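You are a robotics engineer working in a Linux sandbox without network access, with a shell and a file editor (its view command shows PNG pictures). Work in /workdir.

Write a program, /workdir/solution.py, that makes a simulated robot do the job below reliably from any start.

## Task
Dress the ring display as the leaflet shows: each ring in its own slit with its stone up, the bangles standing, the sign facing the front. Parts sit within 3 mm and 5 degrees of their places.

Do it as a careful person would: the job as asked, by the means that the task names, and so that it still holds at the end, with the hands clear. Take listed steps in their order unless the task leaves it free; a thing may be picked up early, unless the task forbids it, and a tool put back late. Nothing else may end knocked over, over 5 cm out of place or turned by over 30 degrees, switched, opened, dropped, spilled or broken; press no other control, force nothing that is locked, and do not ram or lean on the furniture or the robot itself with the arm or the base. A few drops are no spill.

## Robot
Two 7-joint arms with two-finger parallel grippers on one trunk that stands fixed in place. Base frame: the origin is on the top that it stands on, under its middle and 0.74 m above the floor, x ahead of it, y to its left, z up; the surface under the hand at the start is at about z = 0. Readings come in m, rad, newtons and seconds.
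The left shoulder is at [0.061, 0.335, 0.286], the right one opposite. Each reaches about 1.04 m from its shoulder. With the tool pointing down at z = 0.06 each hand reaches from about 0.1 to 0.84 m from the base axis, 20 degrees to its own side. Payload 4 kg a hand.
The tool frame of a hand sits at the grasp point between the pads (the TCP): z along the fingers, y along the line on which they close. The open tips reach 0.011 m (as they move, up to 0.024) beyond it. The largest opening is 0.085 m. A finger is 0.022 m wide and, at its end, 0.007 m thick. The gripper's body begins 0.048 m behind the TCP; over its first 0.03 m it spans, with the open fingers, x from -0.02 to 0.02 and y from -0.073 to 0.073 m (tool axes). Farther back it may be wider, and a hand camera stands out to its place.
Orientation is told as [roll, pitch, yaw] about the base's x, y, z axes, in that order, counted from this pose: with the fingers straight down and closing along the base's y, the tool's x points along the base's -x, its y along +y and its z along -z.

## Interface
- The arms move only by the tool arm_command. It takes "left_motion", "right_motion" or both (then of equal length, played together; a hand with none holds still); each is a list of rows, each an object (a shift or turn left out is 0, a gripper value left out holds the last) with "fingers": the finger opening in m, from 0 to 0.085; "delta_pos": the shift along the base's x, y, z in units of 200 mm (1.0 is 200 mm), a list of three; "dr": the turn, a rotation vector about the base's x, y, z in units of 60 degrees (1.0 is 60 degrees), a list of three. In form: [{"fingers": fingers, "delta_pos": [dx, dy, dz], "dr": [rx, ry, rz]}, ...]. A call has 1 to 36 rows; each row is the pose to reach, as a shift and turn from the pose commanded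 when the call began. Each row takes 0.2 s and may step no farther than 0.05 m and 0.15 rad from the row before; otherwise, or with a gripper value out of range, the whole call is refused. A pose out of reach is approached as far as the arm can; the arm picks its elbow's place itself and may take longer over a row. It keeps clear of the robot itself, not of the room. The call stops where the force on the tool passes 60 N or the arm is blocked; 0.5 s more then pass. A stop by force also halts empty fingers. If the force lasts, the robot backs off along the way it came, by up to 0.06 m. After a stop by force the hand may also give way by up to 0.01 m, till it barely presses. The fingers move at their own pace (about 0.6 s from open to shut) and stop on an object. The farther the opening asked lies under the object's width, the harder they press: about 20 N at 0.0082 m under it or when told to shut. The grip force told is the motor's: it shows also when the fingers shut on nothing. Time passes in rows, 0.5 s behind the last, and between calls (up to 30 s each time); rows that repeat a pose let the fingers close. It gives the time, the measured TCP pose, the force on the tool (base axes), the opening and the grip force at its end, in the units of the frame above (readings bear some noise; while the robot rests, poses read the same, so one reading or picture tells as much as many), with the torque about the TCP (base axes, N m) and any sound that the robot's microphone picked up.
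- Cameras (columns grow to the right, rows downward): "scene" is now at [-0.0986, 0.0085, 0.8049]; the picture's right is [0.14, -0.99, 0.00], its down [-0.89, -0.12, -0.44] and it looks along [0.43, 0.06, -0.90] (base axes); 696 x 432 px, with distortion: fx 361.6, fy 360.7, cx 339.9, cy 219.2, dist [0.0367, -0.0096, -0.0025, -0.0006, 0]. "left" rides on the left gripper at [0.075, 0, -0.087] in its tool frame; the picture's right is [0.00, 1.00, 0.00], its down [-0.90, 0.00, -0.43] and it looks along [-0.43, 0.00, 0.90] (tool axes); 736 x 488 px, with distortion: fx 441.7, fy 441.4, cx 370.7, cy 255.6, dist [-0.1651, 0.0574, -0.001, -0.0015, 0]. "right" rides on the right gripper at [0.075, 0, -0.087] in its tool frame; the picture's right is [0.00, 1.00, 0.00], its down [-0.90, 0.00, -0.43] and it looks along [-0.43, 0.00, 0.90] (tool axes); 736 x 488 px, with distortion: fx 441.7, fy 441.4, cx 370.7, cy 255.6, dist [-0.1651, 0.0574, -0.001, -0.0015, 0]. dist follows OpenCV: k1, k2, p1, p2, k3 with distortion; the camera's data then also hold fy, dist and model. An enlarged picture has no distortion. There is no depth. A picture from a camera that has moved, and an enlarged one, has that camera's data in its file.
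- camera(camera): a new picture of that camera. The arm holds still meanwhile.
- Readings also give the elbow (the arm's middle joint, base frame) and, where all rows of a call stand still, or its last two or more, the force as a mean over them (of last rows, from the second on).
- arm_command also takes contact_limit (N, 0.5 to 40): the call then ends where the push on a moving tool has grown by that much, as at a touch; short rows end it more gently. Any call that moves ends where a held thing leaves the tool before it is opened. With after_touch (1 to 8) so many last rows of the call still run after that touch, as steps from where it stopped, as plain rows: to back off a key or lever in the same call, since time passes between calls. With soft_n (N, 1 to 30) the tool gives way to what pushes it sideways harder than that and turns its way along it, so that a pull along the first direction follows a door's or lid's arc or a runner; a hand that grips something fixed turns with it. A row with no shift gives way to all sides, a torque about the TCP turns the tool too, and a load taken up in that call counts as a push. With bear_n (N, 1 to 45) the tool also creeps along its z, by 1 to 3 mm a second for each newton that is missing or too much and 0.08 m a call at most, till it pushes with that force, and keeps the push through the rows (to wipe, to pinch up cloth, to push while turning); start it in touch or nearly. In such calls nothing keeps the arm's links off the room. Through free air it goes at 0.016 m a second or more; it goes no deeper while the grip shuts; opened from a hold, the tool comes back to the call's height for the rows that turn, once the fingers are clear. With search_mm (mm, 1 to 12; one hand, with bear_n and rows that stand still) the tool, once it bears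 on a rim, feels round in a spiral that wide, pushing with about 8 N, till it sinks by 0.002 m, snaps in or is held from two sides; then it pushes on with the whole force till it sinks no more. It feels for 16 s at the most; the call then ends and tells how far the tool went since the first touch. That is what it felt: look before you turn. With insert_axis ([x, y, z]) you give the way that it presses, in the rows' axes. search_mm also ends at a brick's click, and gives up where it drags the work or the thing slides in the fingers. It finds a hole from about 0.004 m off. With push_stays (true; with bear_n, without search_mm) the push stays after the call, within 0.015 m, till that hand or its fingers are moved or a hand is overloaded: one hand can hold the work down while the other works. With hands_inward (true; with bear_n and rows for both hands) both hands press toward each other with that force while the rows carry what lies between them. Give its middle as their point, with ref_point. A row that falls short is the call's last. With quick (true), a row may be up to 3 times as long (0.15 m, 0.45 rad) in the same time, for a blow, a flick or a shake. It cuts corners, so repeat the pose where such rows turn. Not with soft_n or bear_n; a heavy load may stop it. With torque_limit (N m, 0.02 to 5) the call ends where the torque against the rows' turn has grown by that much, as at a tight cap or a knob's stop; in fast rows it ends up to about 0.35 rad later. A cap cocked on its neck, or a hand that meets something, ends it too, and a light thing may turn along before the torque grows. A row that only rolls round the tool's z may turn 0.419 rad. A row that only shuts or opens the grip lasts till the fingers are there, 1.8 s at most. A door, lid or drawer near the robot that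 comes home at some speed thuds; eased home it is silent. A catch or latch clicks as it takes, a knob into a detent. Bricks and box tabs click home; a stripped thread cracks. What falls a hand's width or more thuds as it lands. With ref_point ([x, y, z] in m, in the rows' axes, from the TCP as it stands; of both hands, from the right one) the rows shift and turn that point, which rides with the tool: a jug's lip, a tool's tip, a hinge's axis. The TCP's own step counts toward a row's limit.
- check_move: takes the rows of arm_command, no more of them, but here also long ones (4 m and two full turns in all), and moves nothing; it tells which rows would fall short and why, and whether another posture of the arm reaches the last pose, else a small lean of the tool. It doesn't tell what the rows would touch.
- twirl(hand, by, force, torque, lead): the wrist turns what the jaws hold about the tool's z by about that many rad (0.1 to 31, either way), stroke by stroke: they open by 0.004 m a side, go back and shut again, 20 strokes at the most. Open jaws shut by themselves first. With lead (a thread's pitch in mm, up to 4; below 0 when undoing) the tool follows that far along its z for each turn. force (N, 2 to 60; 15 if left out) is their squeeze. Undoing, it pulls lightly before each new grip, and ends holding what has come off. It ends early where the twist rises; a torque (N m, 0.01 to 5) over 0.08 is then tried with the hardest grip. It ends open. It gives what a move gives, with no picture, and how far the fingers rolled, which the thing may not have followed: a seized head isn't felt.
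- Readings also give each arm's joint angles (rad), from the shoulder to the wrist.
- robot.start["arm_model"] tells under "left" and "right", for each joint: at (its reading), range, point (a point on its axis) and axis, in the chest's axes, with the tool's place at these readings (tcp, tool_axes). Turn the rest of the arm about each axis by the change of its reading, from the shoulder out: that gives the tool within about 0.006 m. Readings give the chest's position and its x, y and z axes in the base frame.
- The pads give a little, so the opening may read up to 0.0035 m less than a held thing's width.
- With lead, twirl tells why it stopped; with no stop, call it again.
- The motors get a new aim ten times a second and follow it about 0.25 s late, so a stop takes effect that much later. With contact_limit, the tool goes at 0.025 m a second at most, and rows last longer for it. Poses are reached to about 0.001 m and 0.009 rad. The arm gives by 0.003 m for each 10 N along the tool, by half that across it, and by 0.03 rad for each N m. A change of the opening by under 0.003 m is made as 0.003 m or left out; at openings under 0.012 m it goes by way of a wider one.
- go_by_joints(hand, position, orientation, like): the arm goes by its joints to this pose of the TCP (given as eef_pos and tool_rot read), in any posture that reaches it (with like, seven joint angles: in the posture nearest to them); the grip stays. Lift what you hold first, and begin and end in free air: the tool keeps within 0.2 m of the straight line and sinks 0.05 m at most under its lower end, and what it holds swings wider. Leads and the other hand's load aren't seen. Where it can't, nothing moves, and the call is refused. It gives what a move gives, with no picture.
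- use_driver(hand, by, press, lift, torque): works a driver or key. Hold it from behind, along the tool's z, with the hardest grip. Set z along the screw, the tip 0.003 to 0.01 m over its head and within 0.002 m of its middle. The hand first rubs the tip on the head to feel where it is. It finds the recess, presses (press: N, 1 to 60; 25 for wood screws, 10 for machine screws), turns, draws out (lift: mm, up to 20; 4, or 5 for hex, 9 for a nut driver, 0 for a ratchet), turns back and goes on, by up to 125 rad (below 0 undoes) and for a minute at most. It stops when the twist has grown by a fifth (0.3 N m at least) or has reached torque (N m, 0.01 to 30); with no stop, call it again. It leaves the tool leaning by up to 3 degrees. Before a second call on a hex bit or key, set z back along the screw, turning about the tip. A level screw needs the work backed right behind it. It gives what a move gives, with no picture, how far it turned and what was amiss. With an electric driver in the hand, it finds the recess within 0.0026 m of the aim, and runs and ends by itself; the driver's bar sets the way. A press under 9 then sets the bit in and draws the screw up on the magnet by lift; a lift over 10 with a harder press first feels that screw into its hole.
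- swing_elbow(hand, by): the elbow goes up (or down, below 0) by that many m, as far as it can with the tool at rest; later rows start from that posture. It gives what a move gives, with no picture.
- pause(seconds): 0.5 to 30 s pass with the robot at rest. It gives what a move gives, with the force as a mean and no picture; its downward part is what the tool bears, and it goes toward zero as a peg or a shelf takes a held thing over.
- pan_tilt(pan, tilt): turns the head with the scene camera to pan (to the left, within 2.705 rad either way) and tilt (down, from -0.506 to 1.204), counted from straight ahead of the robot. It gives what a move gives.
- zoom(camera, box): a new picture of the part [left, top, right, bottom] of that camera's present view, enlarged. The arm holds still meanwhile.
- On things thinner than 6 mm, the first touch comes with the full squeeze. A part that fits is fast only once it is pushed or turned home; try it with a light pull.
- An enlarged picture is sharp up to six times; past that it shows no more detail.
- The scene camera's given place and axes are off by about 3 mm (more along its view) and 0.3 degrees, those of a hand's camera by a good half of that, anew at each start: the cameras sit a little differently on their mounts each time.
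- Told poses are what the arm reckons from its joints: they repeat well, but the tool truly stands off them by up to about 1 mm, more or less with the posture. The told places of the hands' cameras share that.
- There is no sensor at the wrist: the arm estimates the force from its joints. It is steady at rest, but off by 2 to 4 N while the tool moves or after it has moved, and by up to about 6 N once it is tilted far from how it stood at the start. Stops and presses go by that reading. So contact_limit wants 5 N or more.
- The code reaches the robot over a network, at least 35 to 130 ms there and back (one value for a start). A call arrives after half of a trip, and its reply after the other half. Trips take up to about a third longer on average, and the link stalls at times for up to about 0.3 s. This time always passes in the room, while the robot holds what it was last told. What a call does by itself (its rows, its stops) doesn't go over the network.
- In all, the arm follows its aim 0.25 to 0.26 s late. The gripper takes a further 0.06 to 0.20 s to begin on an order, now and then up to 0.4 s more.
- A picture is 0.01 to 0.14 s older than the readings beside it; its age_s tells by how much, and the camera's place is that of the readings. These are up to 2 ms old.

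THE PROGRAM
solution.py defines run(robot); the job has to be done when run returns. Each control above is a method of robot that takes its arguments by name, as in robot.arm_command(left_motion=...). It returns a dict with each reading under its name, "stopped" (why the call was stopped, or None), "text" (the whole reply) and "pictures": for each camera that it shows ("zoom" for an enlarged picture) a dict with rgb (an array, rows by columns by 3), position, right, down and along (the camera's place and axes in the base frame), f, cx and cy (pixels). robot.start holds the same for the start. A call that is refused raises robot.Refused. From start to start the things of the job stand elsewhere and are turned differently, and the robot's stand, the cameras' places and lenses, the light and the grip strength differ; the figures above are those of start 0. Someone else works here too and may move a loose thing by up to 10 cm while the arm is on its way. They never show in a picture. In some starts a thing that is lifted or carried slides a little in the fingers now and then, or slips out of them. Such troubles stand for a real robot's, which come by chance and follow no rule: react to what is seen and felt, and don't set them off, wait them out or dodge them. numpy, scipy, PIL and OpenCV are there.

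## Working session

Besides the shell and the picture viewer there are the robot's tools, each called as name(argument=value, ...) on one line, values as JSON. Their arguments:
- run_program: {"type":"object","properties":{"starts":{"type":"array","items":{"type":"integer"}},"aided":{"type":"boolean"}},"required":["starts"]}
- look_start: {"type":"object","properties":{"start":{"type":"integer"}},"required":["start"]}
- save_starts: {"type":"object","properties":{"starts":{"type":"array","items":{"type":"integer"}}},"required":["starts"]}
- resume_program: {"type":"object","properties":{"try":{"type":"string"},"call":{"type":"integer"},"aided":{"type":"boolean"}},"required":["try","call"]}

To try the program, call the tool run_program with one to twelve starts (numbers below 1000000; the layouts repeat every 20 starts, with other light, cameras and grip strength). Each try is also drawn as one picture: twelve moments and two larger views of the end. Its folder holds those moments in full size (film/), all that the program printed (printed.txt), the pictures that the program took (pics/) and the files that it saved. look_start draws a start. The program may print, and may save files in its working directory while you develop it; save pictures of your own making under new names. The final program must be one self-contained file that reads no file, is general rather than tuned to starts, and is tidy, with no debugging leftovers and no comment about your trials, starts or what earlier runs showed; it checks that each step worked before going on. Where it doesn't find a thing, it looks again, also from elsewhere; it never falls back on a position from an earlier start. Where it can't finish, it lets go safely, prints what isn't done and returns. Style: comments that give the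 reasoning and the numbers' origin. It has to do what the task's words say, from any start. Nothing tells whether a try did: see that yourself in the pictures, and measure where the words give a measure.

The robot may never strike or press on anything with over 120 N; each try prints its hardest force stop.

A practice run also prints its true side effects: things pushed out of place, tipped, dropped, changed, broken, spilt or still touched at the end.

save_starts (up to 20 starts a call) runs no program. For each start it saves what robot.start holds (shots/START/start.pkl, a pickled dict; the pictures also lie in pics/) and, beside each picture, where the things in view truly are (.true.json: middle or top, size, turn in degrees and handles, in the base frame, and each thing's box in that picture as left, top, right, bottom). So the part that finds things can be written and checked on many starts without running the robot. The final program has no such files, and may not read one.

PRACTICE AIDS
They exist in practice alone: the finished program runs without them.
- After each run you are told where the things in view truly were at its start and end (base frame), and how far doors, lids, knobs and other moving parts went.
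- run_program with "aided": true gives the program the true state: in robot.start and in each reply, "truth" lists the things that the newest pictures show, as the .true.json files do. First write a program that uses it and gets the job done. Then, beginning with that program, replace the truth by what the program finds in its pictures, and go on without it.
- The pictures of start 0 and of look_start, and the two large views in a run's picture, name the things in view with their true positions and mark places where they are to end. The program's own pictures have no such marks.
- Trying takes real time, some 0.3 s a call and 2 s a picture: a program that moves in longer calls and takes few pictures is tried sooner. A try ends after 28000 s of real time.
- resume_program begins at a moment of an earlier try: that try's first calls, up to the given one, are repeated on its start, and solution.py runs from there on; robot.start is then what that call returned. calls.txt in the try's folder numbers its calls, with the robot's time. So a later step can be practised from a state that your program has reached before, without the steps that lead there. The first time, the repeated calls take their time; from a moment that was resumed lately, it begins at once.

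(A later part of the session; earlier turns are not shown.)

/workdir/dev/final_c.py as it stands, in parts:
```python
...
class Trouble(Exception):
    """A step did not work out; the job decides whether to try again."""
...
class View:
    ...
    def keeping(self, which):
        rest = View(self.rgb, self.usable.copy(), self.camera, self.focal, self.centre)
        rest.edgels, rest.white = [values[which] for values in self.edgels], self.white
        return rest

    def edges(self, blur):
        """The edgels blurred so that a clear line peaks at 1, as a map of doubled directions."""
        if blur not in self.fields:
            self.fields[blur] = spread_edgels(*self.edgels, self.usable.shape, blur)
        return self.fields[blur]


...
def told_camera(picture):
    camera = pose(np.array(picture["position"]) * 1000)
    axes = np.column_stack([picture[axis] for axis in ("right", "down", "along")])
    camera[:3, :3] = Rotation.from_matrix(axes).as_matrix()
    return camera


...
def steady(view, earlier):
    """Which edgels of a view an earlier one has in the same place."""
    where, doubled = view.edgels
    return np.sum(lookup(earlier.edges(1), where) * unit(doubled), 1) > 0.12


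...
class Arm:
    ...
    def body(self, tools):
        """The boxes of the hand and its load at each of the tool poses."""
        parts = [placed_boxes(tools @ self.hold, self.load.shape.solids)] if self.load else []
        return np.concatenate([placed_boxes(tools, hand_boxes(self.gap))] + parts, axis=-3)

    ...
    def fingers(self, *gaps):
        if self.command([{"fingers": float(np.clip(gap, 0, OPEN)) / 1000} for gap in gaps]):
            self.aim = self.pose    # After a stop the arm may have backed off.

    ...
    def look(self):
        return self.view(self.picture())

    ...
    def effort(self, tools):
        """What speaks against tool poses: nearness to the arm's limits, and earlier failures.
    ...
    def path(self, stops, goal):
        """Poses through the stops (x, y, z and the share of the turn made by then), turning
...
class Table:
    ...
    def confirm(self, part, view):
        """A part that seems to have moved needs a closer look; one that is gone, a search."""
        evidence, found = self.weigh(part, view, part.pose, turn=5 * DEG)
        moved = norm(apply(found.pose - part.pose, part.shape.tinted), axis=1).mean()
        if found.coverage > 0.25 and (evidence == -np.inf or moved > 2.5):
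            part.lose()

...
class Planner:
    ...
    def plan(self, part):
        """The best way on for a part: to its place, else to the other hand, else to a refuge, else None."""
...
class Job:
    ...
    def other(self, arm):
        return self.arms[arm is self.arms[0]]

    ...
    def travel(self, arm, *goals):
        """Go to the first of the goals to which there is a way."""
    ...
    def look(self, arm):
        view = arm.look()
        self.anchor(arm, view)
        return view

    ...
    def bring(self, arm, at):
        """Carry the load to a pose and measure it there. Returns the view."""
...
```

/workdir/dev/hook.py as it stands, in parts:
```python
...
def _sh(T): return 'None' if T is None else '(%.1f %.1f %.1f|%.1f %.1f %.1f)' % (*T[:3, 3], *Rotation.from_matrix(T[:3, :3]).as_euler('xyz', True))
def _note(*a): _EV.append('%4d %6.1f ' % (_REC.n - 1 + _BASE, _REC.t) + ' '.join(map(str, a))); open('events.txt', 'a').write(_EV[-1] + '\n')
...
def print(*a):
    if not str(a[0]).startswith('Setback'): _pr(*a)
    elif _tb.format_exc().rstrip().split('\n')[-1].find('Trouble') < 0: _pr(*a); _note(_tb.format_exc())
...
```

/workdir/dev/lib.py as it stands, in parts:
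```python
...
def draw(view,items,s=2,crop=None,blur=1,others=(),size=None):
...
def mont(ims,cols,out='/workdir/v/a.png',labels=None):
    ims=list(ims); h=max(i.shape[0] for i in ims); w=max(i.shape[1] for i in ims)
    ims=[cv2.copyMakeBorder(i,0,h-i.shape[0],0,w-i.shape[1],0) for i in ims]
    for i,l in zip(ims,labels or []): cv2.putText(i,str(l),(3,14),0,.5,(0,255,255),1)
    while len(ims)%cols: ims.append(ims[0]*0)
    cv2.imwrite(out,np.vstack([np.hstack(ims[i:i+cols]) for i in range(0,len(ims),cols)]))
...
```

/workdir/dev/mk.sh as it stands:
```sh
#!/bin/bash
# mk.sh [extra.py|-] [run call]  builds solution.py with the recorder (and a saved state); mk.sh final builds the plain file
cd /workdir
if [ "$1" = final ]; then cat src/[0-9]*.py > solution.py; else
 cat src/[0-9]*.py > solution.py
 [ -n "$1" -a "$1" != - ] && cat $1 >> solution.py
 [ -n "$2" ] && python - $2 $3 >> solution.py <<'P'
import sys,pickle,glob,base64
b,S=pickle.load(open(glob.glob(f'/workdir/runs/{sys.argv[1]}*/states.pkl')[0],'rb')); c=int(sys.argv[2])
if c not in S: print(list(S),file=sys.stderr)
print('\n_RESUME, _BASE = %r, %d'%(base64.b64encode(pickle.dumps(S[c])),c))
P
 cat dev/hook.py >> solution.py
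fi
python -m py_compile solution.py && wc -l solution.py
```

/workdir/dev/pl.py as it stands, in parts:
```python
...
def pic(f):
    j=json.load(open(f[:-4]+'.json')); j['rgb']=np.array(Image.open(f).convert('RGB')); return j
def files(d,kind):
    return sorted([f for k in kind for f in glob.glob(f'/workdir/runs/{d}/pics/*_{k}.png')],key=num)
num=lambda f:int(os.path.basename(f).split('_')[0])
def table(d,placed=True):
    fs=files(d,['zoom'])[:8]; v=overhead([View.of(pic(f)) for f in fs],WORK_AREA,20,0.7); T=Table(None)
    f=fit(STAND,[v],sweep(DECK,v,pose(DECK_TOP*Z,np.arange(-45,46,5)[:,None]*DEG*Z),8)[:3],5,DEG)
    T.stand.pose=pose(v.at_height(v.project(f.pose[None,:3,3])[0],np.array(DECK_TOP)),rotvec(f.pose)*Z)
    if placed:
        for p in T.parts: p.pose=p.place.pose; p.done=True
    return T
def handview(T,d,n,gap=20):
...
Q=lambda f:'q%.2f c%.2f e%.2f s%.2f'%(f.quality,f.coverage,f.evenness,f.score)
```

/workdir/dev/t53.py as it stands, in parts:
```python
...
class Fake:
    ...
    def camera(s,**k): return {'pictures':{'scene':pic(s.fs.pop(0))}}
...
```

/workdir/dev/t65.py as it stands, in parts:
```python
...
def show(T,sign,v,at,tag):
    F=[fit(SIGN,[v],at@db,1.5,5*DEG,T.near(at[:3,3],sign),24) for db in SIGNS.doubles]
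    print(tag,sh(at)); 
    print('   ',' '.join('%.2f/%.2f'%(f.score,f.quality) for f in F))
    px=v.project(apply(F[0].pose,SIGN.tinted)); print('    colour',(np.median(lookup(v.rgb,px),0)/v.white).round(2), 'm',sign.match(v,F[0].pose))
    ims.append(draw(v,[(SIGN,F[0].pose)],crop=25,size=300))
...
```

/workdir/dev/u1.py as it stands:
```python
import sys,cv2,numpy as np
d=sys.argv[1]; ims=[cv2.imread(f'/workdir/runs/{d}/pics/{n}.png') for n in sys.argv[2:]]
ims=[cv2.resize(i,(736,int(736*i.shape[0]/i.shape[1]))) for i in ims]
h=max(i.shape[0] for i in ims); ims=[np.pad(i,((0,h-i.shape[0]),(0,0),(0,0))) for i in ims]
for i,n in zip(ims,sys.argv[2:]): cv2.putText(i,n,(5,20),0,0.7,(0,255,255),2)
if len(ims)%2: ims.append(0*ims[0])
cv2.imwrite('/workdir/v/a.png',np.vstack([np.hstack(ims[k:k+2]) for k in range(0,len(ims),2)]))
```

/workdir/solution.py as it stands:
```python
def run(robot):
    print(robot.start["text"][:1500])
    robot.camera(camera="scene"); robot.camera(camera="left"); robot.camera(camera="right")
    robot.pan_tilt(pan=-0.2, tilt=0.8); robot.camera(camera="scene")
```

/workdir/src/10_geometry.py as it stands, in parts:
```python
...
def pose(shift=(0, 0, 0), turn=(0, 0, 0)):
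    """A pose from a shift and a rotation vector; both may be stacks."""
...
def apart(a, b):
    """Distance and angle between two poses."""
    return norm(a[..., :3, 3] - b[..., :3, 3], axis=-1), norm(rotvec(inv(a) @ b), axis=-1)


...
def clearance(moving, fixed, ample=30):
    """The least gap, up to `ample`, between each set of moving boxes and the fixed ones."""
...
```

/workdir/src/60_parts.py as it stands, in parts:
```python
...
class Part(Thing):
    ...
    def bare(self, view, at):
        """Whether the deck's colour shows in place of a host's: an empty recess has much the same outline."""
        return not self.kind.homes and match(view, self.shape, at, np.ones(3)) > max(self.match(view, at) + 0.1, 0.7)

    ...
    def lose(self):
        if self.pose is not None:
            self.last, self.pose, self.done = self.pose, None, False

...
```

resume_program(try="046_start166", call=352)

```text
start 166: the program ran to its end; ended at 471 s after 5 calls; force stops 1, the hardest at 65 N; side effects: rd ring black is still touched; rd bangle silver is still touched; picture: runs/047_start166/film.png
truly, at the start (base frame, m): empty ring frame middle [0.23, 0.19, 0.019], turned -90.0 degrees; slotted ring pad middle [0.386, 0.173, 0.018], turned 80.0 degrees; empty ring frame middle [0.435, 0.31, 0.015], turned -97.0 degrees; slotted ring pad middle [0.289, 0.366, 0.015], turned -109.0 degrees; black cocktail ring middle [0.219, -0.185, 0.029], turned -90.0 degrees; slotted bangle block middle [0.315, -0.315, 0.022], turned -69.0 degrees; round gold display bangle middle [0.369, -0.205, 0.045], turned -90.0 degrees; round silver display bangle middle [0.331, -0.205, 0.045], turned -90.0 degrees; new season sign middle [0.385, 0.04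, 0.047], turned -90.0 degrees; ring display leaflet middle [0.541, -0.094, 0.133], turned -85.0 degrees; pink polishing cloth middle [0.341, -0.484, 0.039], its own corners [[0.388, -0.407, 0.016], [0.348, -0.47, 0.005], [0.377, -0.586, 0.063], [0.296, -0.441, 0.041]], 23% lying open; cloth basket middle [0.423, -0.5, 0.04], turned -90.0 degrees; display deck middle [0.268, 0.0, 0.023], turned -90.0 degrees; purple display cloth middle [0.487, -0.548, 0.034], its own corners [[0.516, -0.458, 0.006], [0.477, -0.53, 0.005], [0.522, -0.601, 0.094], [0.504, -0.521, 0.04]], 16% lying open; ring display board middle [0.288, 0.0, 0.014], turned -90.0 degrees; yellow dusting cloth middle [0.353, -0.583, 0.045], its own corners [[0.391, -0.509, 0.005], [0.348, -0.568, 0.005], [0.348, -0.622, 0.003], [0.297, -0.633, 0.05]], 18% lying open
truly, at the end (base frame, m): empty ring frame middle [0.255, 0.016, 0.03], turned -90.0 degrees; slotted ring pad middle [0.255, 0.016, 0.033], turned 89.0 degrees; empty ring frame middle [0.255, 0.083, 0.03], turned -90.0 degrees; slotted ring pad middle [0.255, 0.083, 0.033], turned -90.0 degrees; white pearl cocktail ring middle [0.287, 0.082, 0.047], turned 89.0 degrees; pink cocktail ring middle [0.266, 0.083, 0.046], turned 89.0 degrees; red cocktail ring middle [0.245, 0.083, 0.046], turned 90.0 degrees; orange cocktail ring middle [0.223, 0.083, 0.046], turned -89.0 degrees; blue cocktail ring middle [0.191, -0.25, 0.029], turned -90.0 degrees; green cocktail ring middle [0.275, -0.185, 0.029], turned -90.0 degrees; purple cocktail ring middle [0.247, -0.25, 0.029], turned -90.0 degrees; black cocktail ring middle [0.36, -0.012, 0.107], turned 2.0 degrees; slotted bangle block middle [0.315, -0.315, 0.022], turned -69.0 degrees; round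 gold display bangle middle [0.369, -0.205, 0.045], turned -90.0 degrees; round silver display bangle middle [0.33, -0.205, 0.045], turned -90.0 degrees; new season sign middle [0.386, 0.04, 0.047], turned -90.0 degrees
time: 468.7
left_eef_pos: [0.3596, 0.0082, 0.1309]
left_tool_rot: [-0.002, -0.854, -1.565]
left_wrist_force: [-0.2, -1.6, -0.5]
left_moment: [-0.05, -0.27, -0.15]
left_finger_gap: 0.0123
left_finger_force: 27.7
left_joint angles: [0.237, 0.581, -0.061, 2.299, -1.618, 0.775, -0.351]
left_elbow: [0.2858, 0.2808, 0.6379]
right_eef_pos: [0.3375, -0.0783, 0.1608]
right_tool_rot: [-2.25, -1.48, -2.454]
right_wrist_force: [-0.4, -0.4, 0.6]
right_moment: [-0.05, 0.07, 0.14]
right_finger_gap: 0.056
right_finger_force: 0.0
right_joint angles: [-0.253, 1.199, -0.059, 2.285, -1.34, 1.494, 0.389]
right_elbow: [0.4381, -0.433, 0.439]
right joints allow a turn about the tool's z of: [3.491, -4.887]
chest position: [-0.0001, 0.0001, 0.2858]
chest axes: [[1.0, 0.0, 0.0], [0.0, 1.0, 0.0], [0.0, 0.0, 1.0]]
head pan, tilt: [0.0, 1.197]
stops so far: 1, the hardest at 65 N
stopped in row 9 (right hand): the force on the tool passed its limit at 65 N (the readings are from after the stop); the commanded pose is now the measured one
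```

```bash
cd /workdir; cp dev/final_c.py solution.py; ls runs/047_start166/pics | grep png | tail -5; python dev/u1.py 047_start166 $(ls runs/047_start166/pics | grep png | sort -n | tail -4 | sed 's/.png//')
```

```text
395_scene.png
396_left.png
397_right.png
399_scene.png
```

View /workdir/v/a.png

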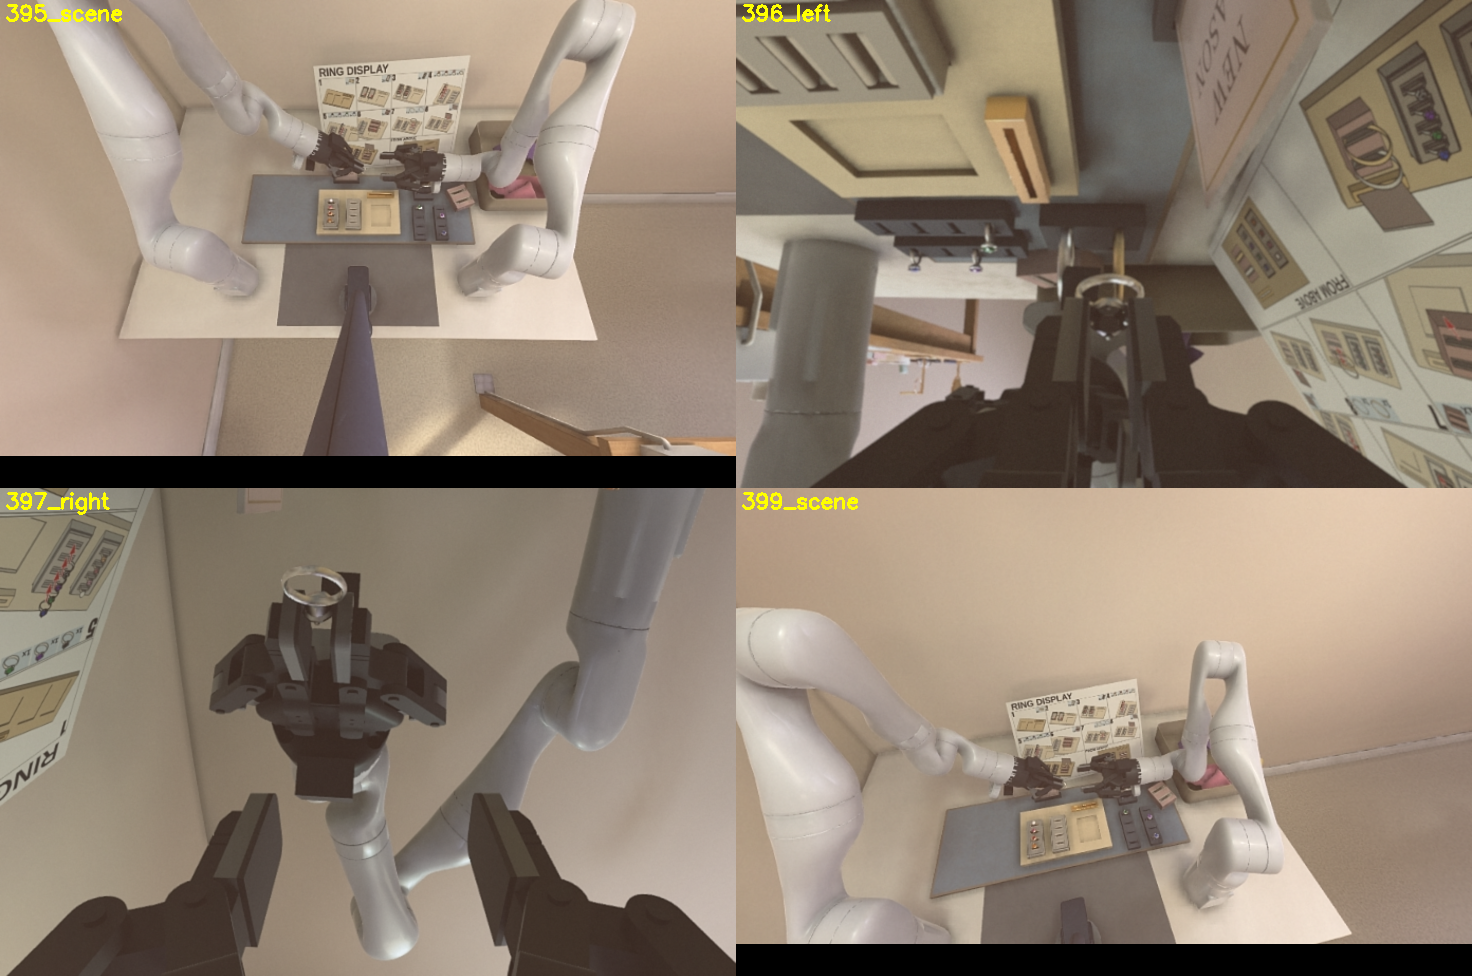

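```bash
cd /workdir; python - <<'E'
import sys; sys.path.insert(0,'dev'); from ed import sub
sub('70','''            # A host is mostly hidden by what sits in it, but is vouched for by that too.
            if part.pose is not None and not any(other.done and other.place.host is part for other in self.parts):
                self.confirm(part, view)
''','''            if part.pose is not None and not self.guests(part, part.pose):
                self.confirm(part, view)
''')
sub('70','''    def obstacles(self, without=None):
''','''    def guests(self, host, at):
        """The parts that sit in a host at this pose. They hide much of it, but vouch for it too."""
        return [part for part in self.parts if part.place.host is host and part.pose is not None
                and apart(at @ part.place.offset, part.pose)[0] < 5]

    def obstacles(self, without=None):
''')
sub('70','''        others = [other for other in self.parts if other.pose is not None and other is not part
                  and (part.kind, other.kind) != (SIGNS, BANGLES)]
''','''        others = [other for other in self.parts if other.pose is not None and other is not part
                  and other not in self.guests(part, at) and (part.kind, other.kind) != (SIGNS, BANGLES)]
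''')
sub('90','''            if found.coverage > 0.1 and found.quality > 0.8 * host.kind.least:
                host.pose = found.pose
            elif found.coverage > 0.3:
                host.lose()
                raise Trouble(f"the {host.name} is not where it was")
''','''            # An empty place fits a pad or the block by 0.2 at most; a frame's is told by its colour.
            gone = found.coverage > 0.3 and (found.quality < 0.25 or host.bare(view, found.pose))
            if gone and not self.table.guests(host, host.pose):
                host.lose()
                raise Trouble(f"the {host.name} is not where it was")
            if found.coverage > 0.1 and found.quality > 0.7 * host.kind.least:
                host.pose = found.pose
''')
sub('90','''        # Sunk in its recess, a host shows fewer clear edges.
        least = kind.least * (0.8 if edge_on or seats and not kind.homes else 1)
''','''        # In its seat a part shows fewer clear edges. A ring's limit is near that of chance already.
        least = kind.least * (0.8 if edge_on or seats and part.sort != "ring" else 1)
''')
sub('90','''        self.travel(arm, *looks[np.argsort(arm.effort(looks) + (0, 0, 3))])
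        arm.fingers(gap)
        views = [self.look(arm)]
        self.see(arm, part, views, 3, 7 * DEG)
''','''        looks = looks[np.argsort(arm.effort(looks) + (0, 0, 3))]
        self.travel(arm, *looks)
        arm.fingers(gap)
        views = [self.look(arm)]
        try:
            self.see(arm, part, views, 3, 7 * DEG, final=False)
        except Trouble:
            # Against some backgrounds a part hardly shows, so it gets a look from elsewhere.
            self.travel(arm, *looks[apart(looks, arm.aim)[0] > 10])
            views = [self.look(arm)]
            self.see(arm, part, views, 3, 7 * DEG)
''')
sub('90','''        self.bring(giver, plan.goal)
''','''        self.bring(giver, plan.goal)
        # The meeting leaves both hands room only if the part is held as it was planned for.
        if apart(plan.goal, part.pose)[1] > 15 * DEG:
            raise Trouble(f"the {part.name} has slid in the fingers")
''')
sub('50','''        clear_ends = clearance(self.body(ends), obstacles, 13)
''','''        clear_ends = clearance(self.body(ends), obstacles, 13)
        if clear_ends[1] < -3:      # more than the boxes round the hand and the things have to spare
            return None
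''')
E
sed -n 60,121p src/10_geometry.py; grep -n "def apart" -A6 src/10_geometry.py
```

```text
def carved(solid, hollow):
    """The slabs that are left of a box round a hollow."""
    if (np.minimum(solid[1], hollow[1]) <= np.maximum(solid[0], hollow[0])).any():
        return [solid]
    slabs, core = [], solid.copy()
    for axis, side in itertools.product((2, 1, 0), (0, 1)):
        slab = core.copy()
        slab[1 - side, axis] = hollow[side, axis]
        if slab[1, axis] > slab[0, axis]:
            slabs.append(slab)
            core[side, axis] = hollow[side, axis]
    return slabs


def ray_spans(starts, ways, boxes):
    """How far along each ray it enters and leaves each box."""
    scale = 1 / np.where(abs(ways) < 1e-9, 1e-9, ways)[..., None, :]
    low, high = ((boxes[:, side] - starts[..., None, :]) * scale for side in (0, 1))
    return np.minimum(low, high).max(-1), np.maximum(low, high).min(-1)


def placed_boxes(poses, boxes):
    """Boxes that ride on poses, as rows: middle, three axes, half sizes."""
    middles = apply(poses, boxes.mean(1))
    axes = np.swapaxes(poses[..., None, :3, :3], -1, -2)
    rows = np.zeros(middles.shape[:-1] + (5, 3))
    rows[..., 0, :], rows[..., 1:4, :], rows[..., 4, :] = middles, axes, (boxes[:, 1] - boxes[:, 0]) / 2
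    return rows


def separation(a, b):
    """The gap between pairs of placed boxes along their best separating axis."""
    crossed = np.cross(a[:, 1:4, None], b[:, None, 1:4]).reshape(-1, 9, 3)
    axes = unit(np.concatenate([a[:, 1:4], b[:, 1:4], crossed], 1))
    gaps = abs(axes @ (a[:, 0] - b[:, 0])[..., None])
    for rows in (a, b):
        gaps = gaps - abs(axes @ np.swapaxes(rows[:, 1:4], 1, 2)) @ rows[:, 4, :, None]
    return np.where(norm(axes, axis=2) > 0.5, gaps[..., 0], -np.inf).max(1)


def clearance(moving, fixed, ample=30):
    """The least gap, up to `ample`, between each set of moving boxes and the fixed ones."""
    def extent(rows):
        return np.einsum("...ij,...i->...j", abs(rows[..., 1:4, :]), rows[..., 4, :])

    if len(moving) > 100:       # the pairs take much memory
        return np.concatenate([clearance(some, fixed, ample) for some in np.array_split(moving, len(moving) // 50)])
    rough = abs(moving[:, :, None, 0] - fixed[:, 0]) - extent(moving)[:, :, None] - extent(fixed)
    which, one, other = np.nonzero(rough.max(-1) < ample)
    least = np.full(len(moving), float(ample))
    np.minimum.at(least, which, separation(moving[which, one], fixed[other]))
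    return least


def between(a, b, step=45, turn=0.13):
    """Poses on the straight way from a to b, without a, in steps no longer than given."""
    distance, angle = apart(a, b)
    count = int(max(distance / step, angle / turn)) + 1
    share = np.arange(1, count + 1)[:, None] / count
    return nudged(a, share * (b - a)[:3, 3], share * rotvec(b @ inv(a)))


29:def apart(a, b):
30-    """Distance and angle between two poses."""
31-    return norm(a[..., :3, 3] - b[..., :3, 3], axis=-1), norm(rotvec(inv(a) @ b), axis=-1)
32-
33-
34-def unit(vector):
35-    return vector / (norm(vector, axis=-1, keepdims=True) + 1e-12)
```

```bash
cd /workdir; cat runs/046_start167/printed.txt runs/046_start174/printed.txt | uniq -c; ls runs/046_start167/pics | grep png | sort -n | sed 's/.png//g' | grep -v zoom | awk -F_ '$1>100 && $1<330 {printf "%s ", $0}'; cd dev; python - <<'E'
from pl import *
M=pose((75,0,-87)); M[:3,:3]=Rotation.from_matrix(np.column_stack([(0,1,0),(-.9027,0,-.4303),(-.4303,0,.9027)])).as_matrix()
print()
for f in files('046_start167',['left','right']):
    if 100<num(f)<300:
        t=told_camera(pic(f))@inv(M); print(os.path.basename(f)[:5],t[:3,3].round(),end='; ')
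E
```

```text
      6 Setback: the pad did not go in.
      1 The display is dressed.
      4 Setback: no room or no reach for the hand at the green ring.
      1 Setback: the green ring is not where it was.
      1 The display is dressed.
102_right 105_right 112_right 119_right 125_right 129_right 138_right 141_right 148_right 154_right 158_right 167_right 170_right 178_right 181_right 189_right 192_right 200_right 203_right 210_right 214_right 221_right 224_right 239_scene 254_right 258_right 266_right 270_right 276_right 286_left 290_left 299_left 302_left 308_left 314_left 318_left 329_left 
102_r [250.  11.  79.]; 105_r [252.  16.  70.]; 112_r [246.  16.  82.]; 119_r [251. -12. 121.]; 125_r [349. 159. 121.]; 129_r [349. 189.  53.]; 138_r [254.  78.  95.]; 141_r [254.  83.  85.]; 148_r [254.  83.  92.]; 154_r [403. 290. 125.]; 158_r [426. 281.  60.]; 167_r [249.  11.  96.]; 170_r [250.  16.  86.]; 178_r [246.  12.  99.]; 181_r [249.  17.  89.]; 189_r [246.  12.  99.]; 192_r [249.  17.  89.]; 200_r [244.  13.  99.]; 203_r [247.  19.  89.]; 210_r [244.  13. 100.]; 214_r [247.  18.  90.]; 221_r [244.  11.  99.]; 224_r [247.  16.  90.]; 254_r [343. 220. 122.]; 258_r [345. 249.  54.]; 266_r [253.  12.  95.]; 270_r [253.  17.  85.]; 276_r [254.  16.  93.]; 286_l [ 240. -154.  124.]; 290_l [ 241. -184.   72.]; 299_l [216.  77. 109.]; 
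```

```bash
cd /workdir; python dev/u1.py 046_start167 158_right 170_right 181_right 224_right
```

```text
(no output)
```

View /workdir/v/a.png

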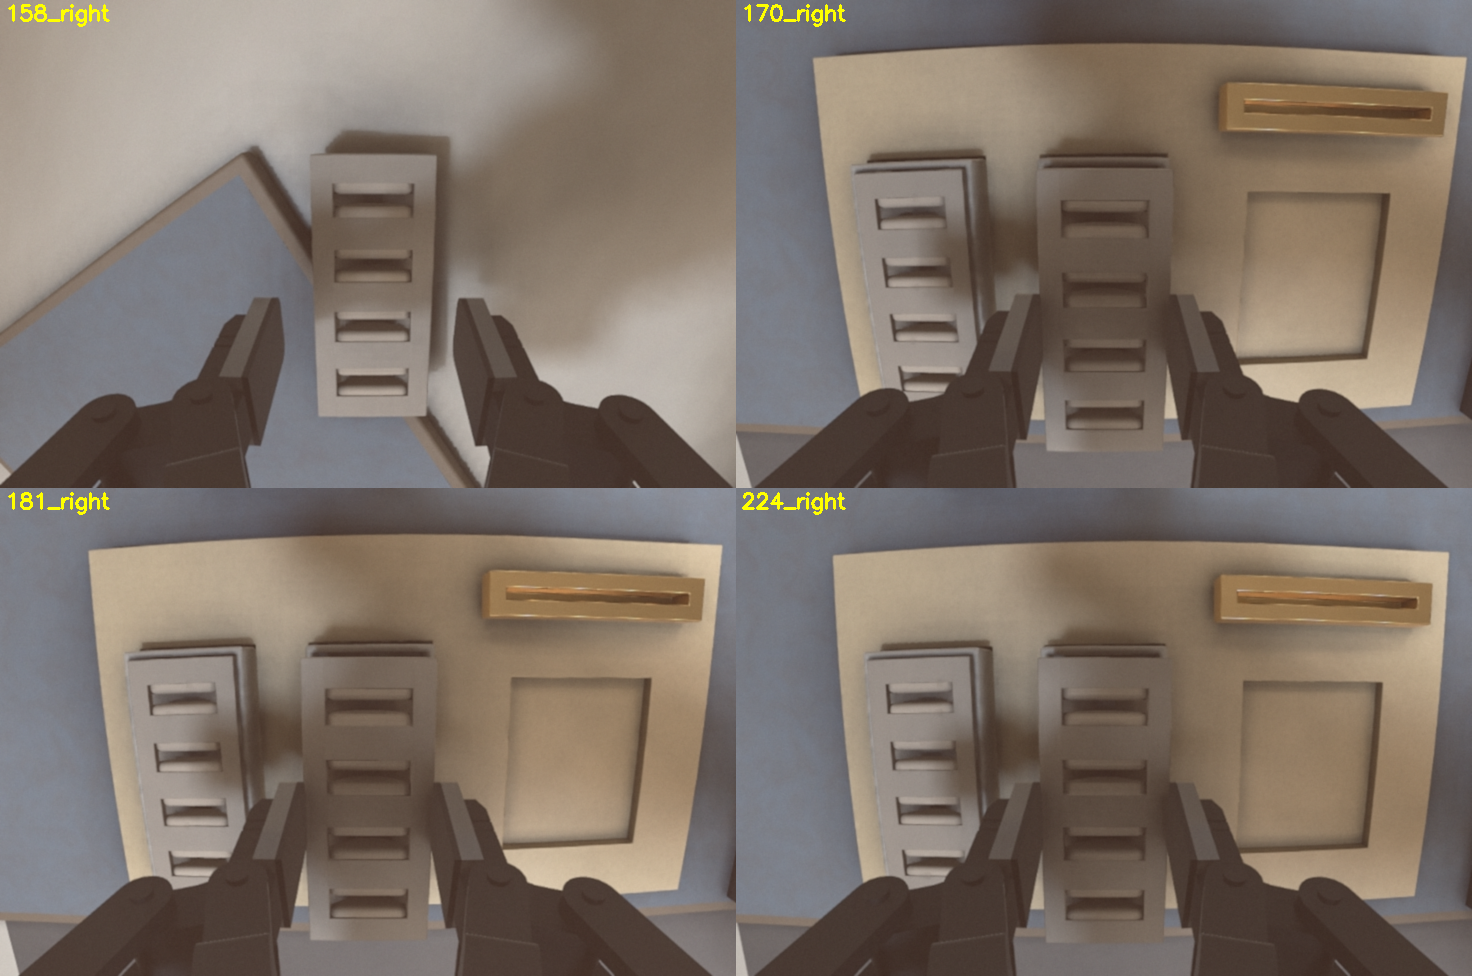

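```bash
cd /workdir/dev; cat > u5.py <<'E'
from pl import *
d='046_start167'; T=table(d,False); P=T.parts
for p in P[:3]: p.pose=p.place.pose
ims=[]
for a,b in ((138,141),(167,170),(178,181),(200,203),(221,224),(266,270)):
    v,an,tool=handview(T,d,b,39); e,_,_=handview(T,d,a,39); 
    M=pose((75,0,-87)); M[:3,:3]=Rotation.from_matrix(np.column_stack([(0,1,0),(-.9027,0,-.4303),(-.4303,0,.9027)])).as_matrix()
    tool=v.camera@inv(M); s=v.keeping(steady(v,e)); g=P[2 if a<150 else 3].place.pose@pose(26.6*Z)
    out=[]
    for name,w in (('steady',s),('all',v)):
        f=fit(PAD,[w],g,(5,1.5,5),np.array([1,6,2])*DEG,(),200); out.append(f); print(b,name,Q(f),'off',show(inv(g)@f.pose).round(1),'hold',show(inv(tool@DOWN)@f.pose).round(1))
    ims.append(draw(s,[(PAD,out[0].pose)],crop=20))
mont(ims,3)
E
python u5.py
```

```text
141 steady q0.66 c0.79 e1.00 s0.29 off [-0.5  0.3 -0.6 -0.2  0.4  0.5] hold [  -0.    -0.7  -27.7    0.7    0.2 -180. ]
141 all q0.67 c0.79 e1.00 s0.29 off [-0.6  0.3 -0.6 -0.2  0.4  0.5] hold [ -0.   -0.7 -27.7  -0.8  -0.2 180. ]
170 steady q0.65 c0.74 e1.00 s0.25 off [-0.5  0.2 -3.6 -0.1  1.9 -0.6] hold [  2.7  -0.8 -32.7 -22.2   0.2 178.5]
170 all q0.66 c0.74 e1.00 s0.26 off [-0.4  0.2 -3.6 -0.3  1.6 -0.6] hold [  2.7  -0.7 -32.7 -21.7  -0.1 178.6]
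181 steady q0.66 c0.74 e1.00 s0.26 off [-1.8  1.2 -0.8 -0.7  1.  -1.1] hold [  2.9  -0.6 -33.  -23.2  -1.1 178.5]
181 all q0.67 c0.74 e1.00 s0.27 off [-1.8  1.3 -0.8 -0.6  1.2 -1.1] hold [  3.   -0.7 -32.9 -23.6  -0.9 178.4]
203 steady q0.58 c0.74 e1.00 s0.20 off [-2.   2.7 -0.6 -0.1 -0.  -0.8] hold [  3.2  -0.6 -33.2 -24.2  -1.  178.3]
203 all q0.60 c0.74 e1.00 s0.21 off [-1.9  2.7 -0.5 -0.2  0.2 -0.8] hold [  3.1  -0.6 -33.1 -24.5  -1.3 178.3]
224 steady q0.55 c0.75 e1.00 s0.19 off [-2.7 -0.  -0.2 -0.2  0.6 -0.8] hold [  3.5  -0.6 -33.2 -26.8  -1.2 178. ]
224 all q0.57 c0.75 e1.00 s0.20 off [-2.8 -0.  -0.2 -0.2  0.8 -0.7] hold [   3.5   -0.6  -33.3   27.     1.1 -177.9]
270 steady q0.66 c0.79 e1.00 s0.28 off [-2.5  1.3  0.3 -0.4 -0.2 -0.8] hold [  0.5  -0.7 -27.9   0.2  -0.5 179.8]
270 all q0.67 c0.79 e1.00 s0.29 off [-2.5  1.3  0.4 -0.4 -0.1 -0.8] hold [  0.4  -0.7 -27.8   0.1  -0.5 179.8]
```

View /workdir/v/a.png

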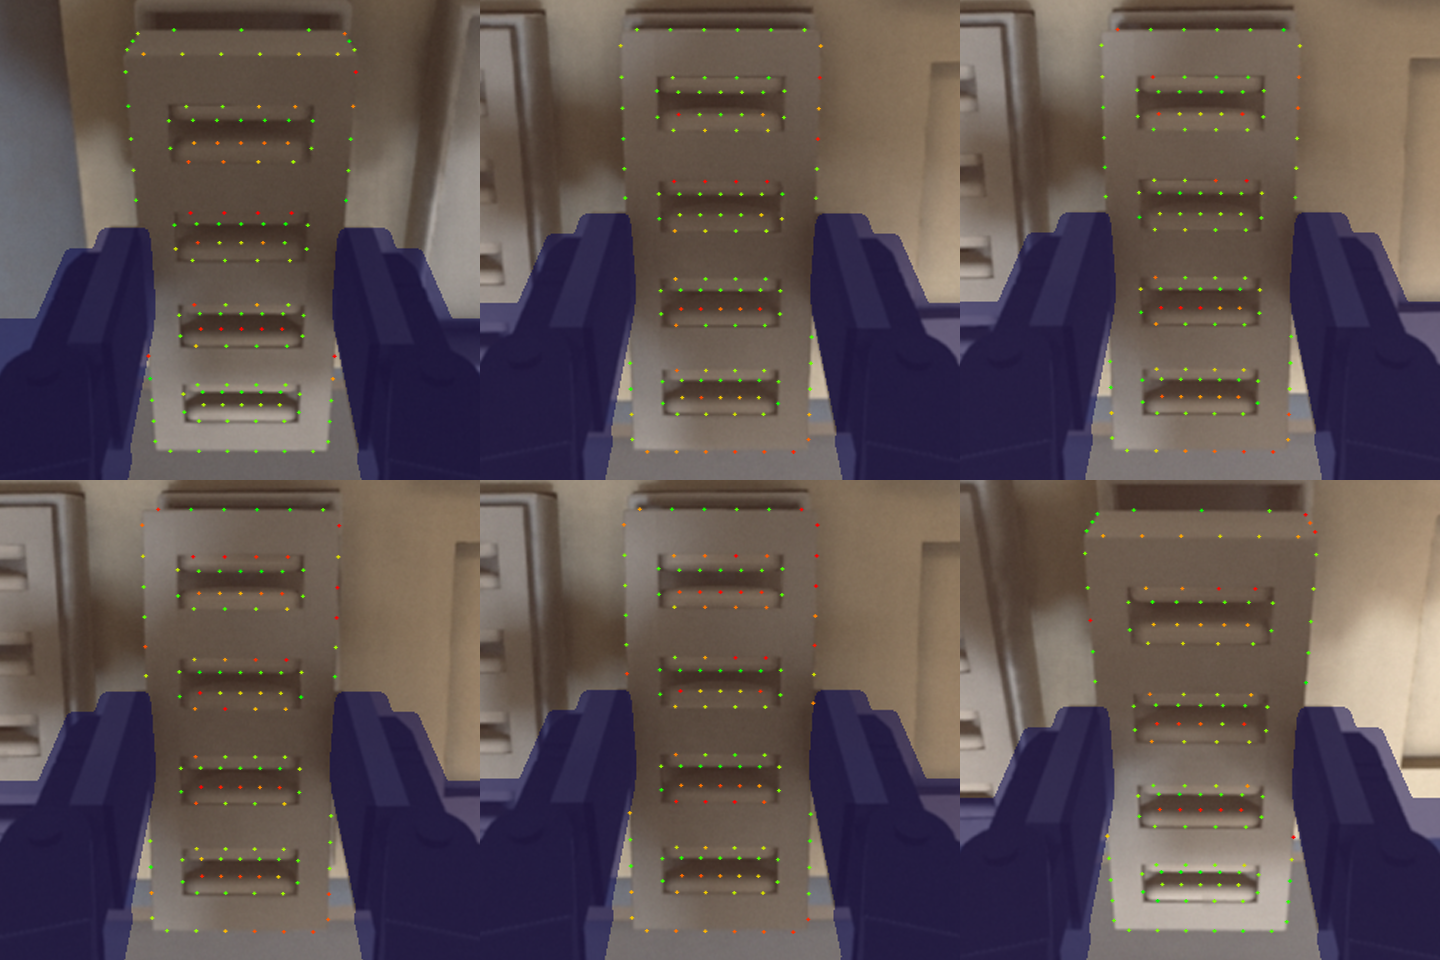

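```bash
cd /workdir; cat > dev/x8.py <<'E'

# ---- development only
_TMAX = 2200
_route = Arm.route
def _r(self, goal, obstacles):
    c = clearance(self.body(goal[None]), obstacles, 13)[0]
    if c < 0: _note('  GOAL clearance %.1f' % c, _sh(goal @ DOWN))
    return _route(self, goal, obstacles)
Arm.route = _r
E
dev/mk.sh dev/x8.py
```

```text
2204 solution.py
```

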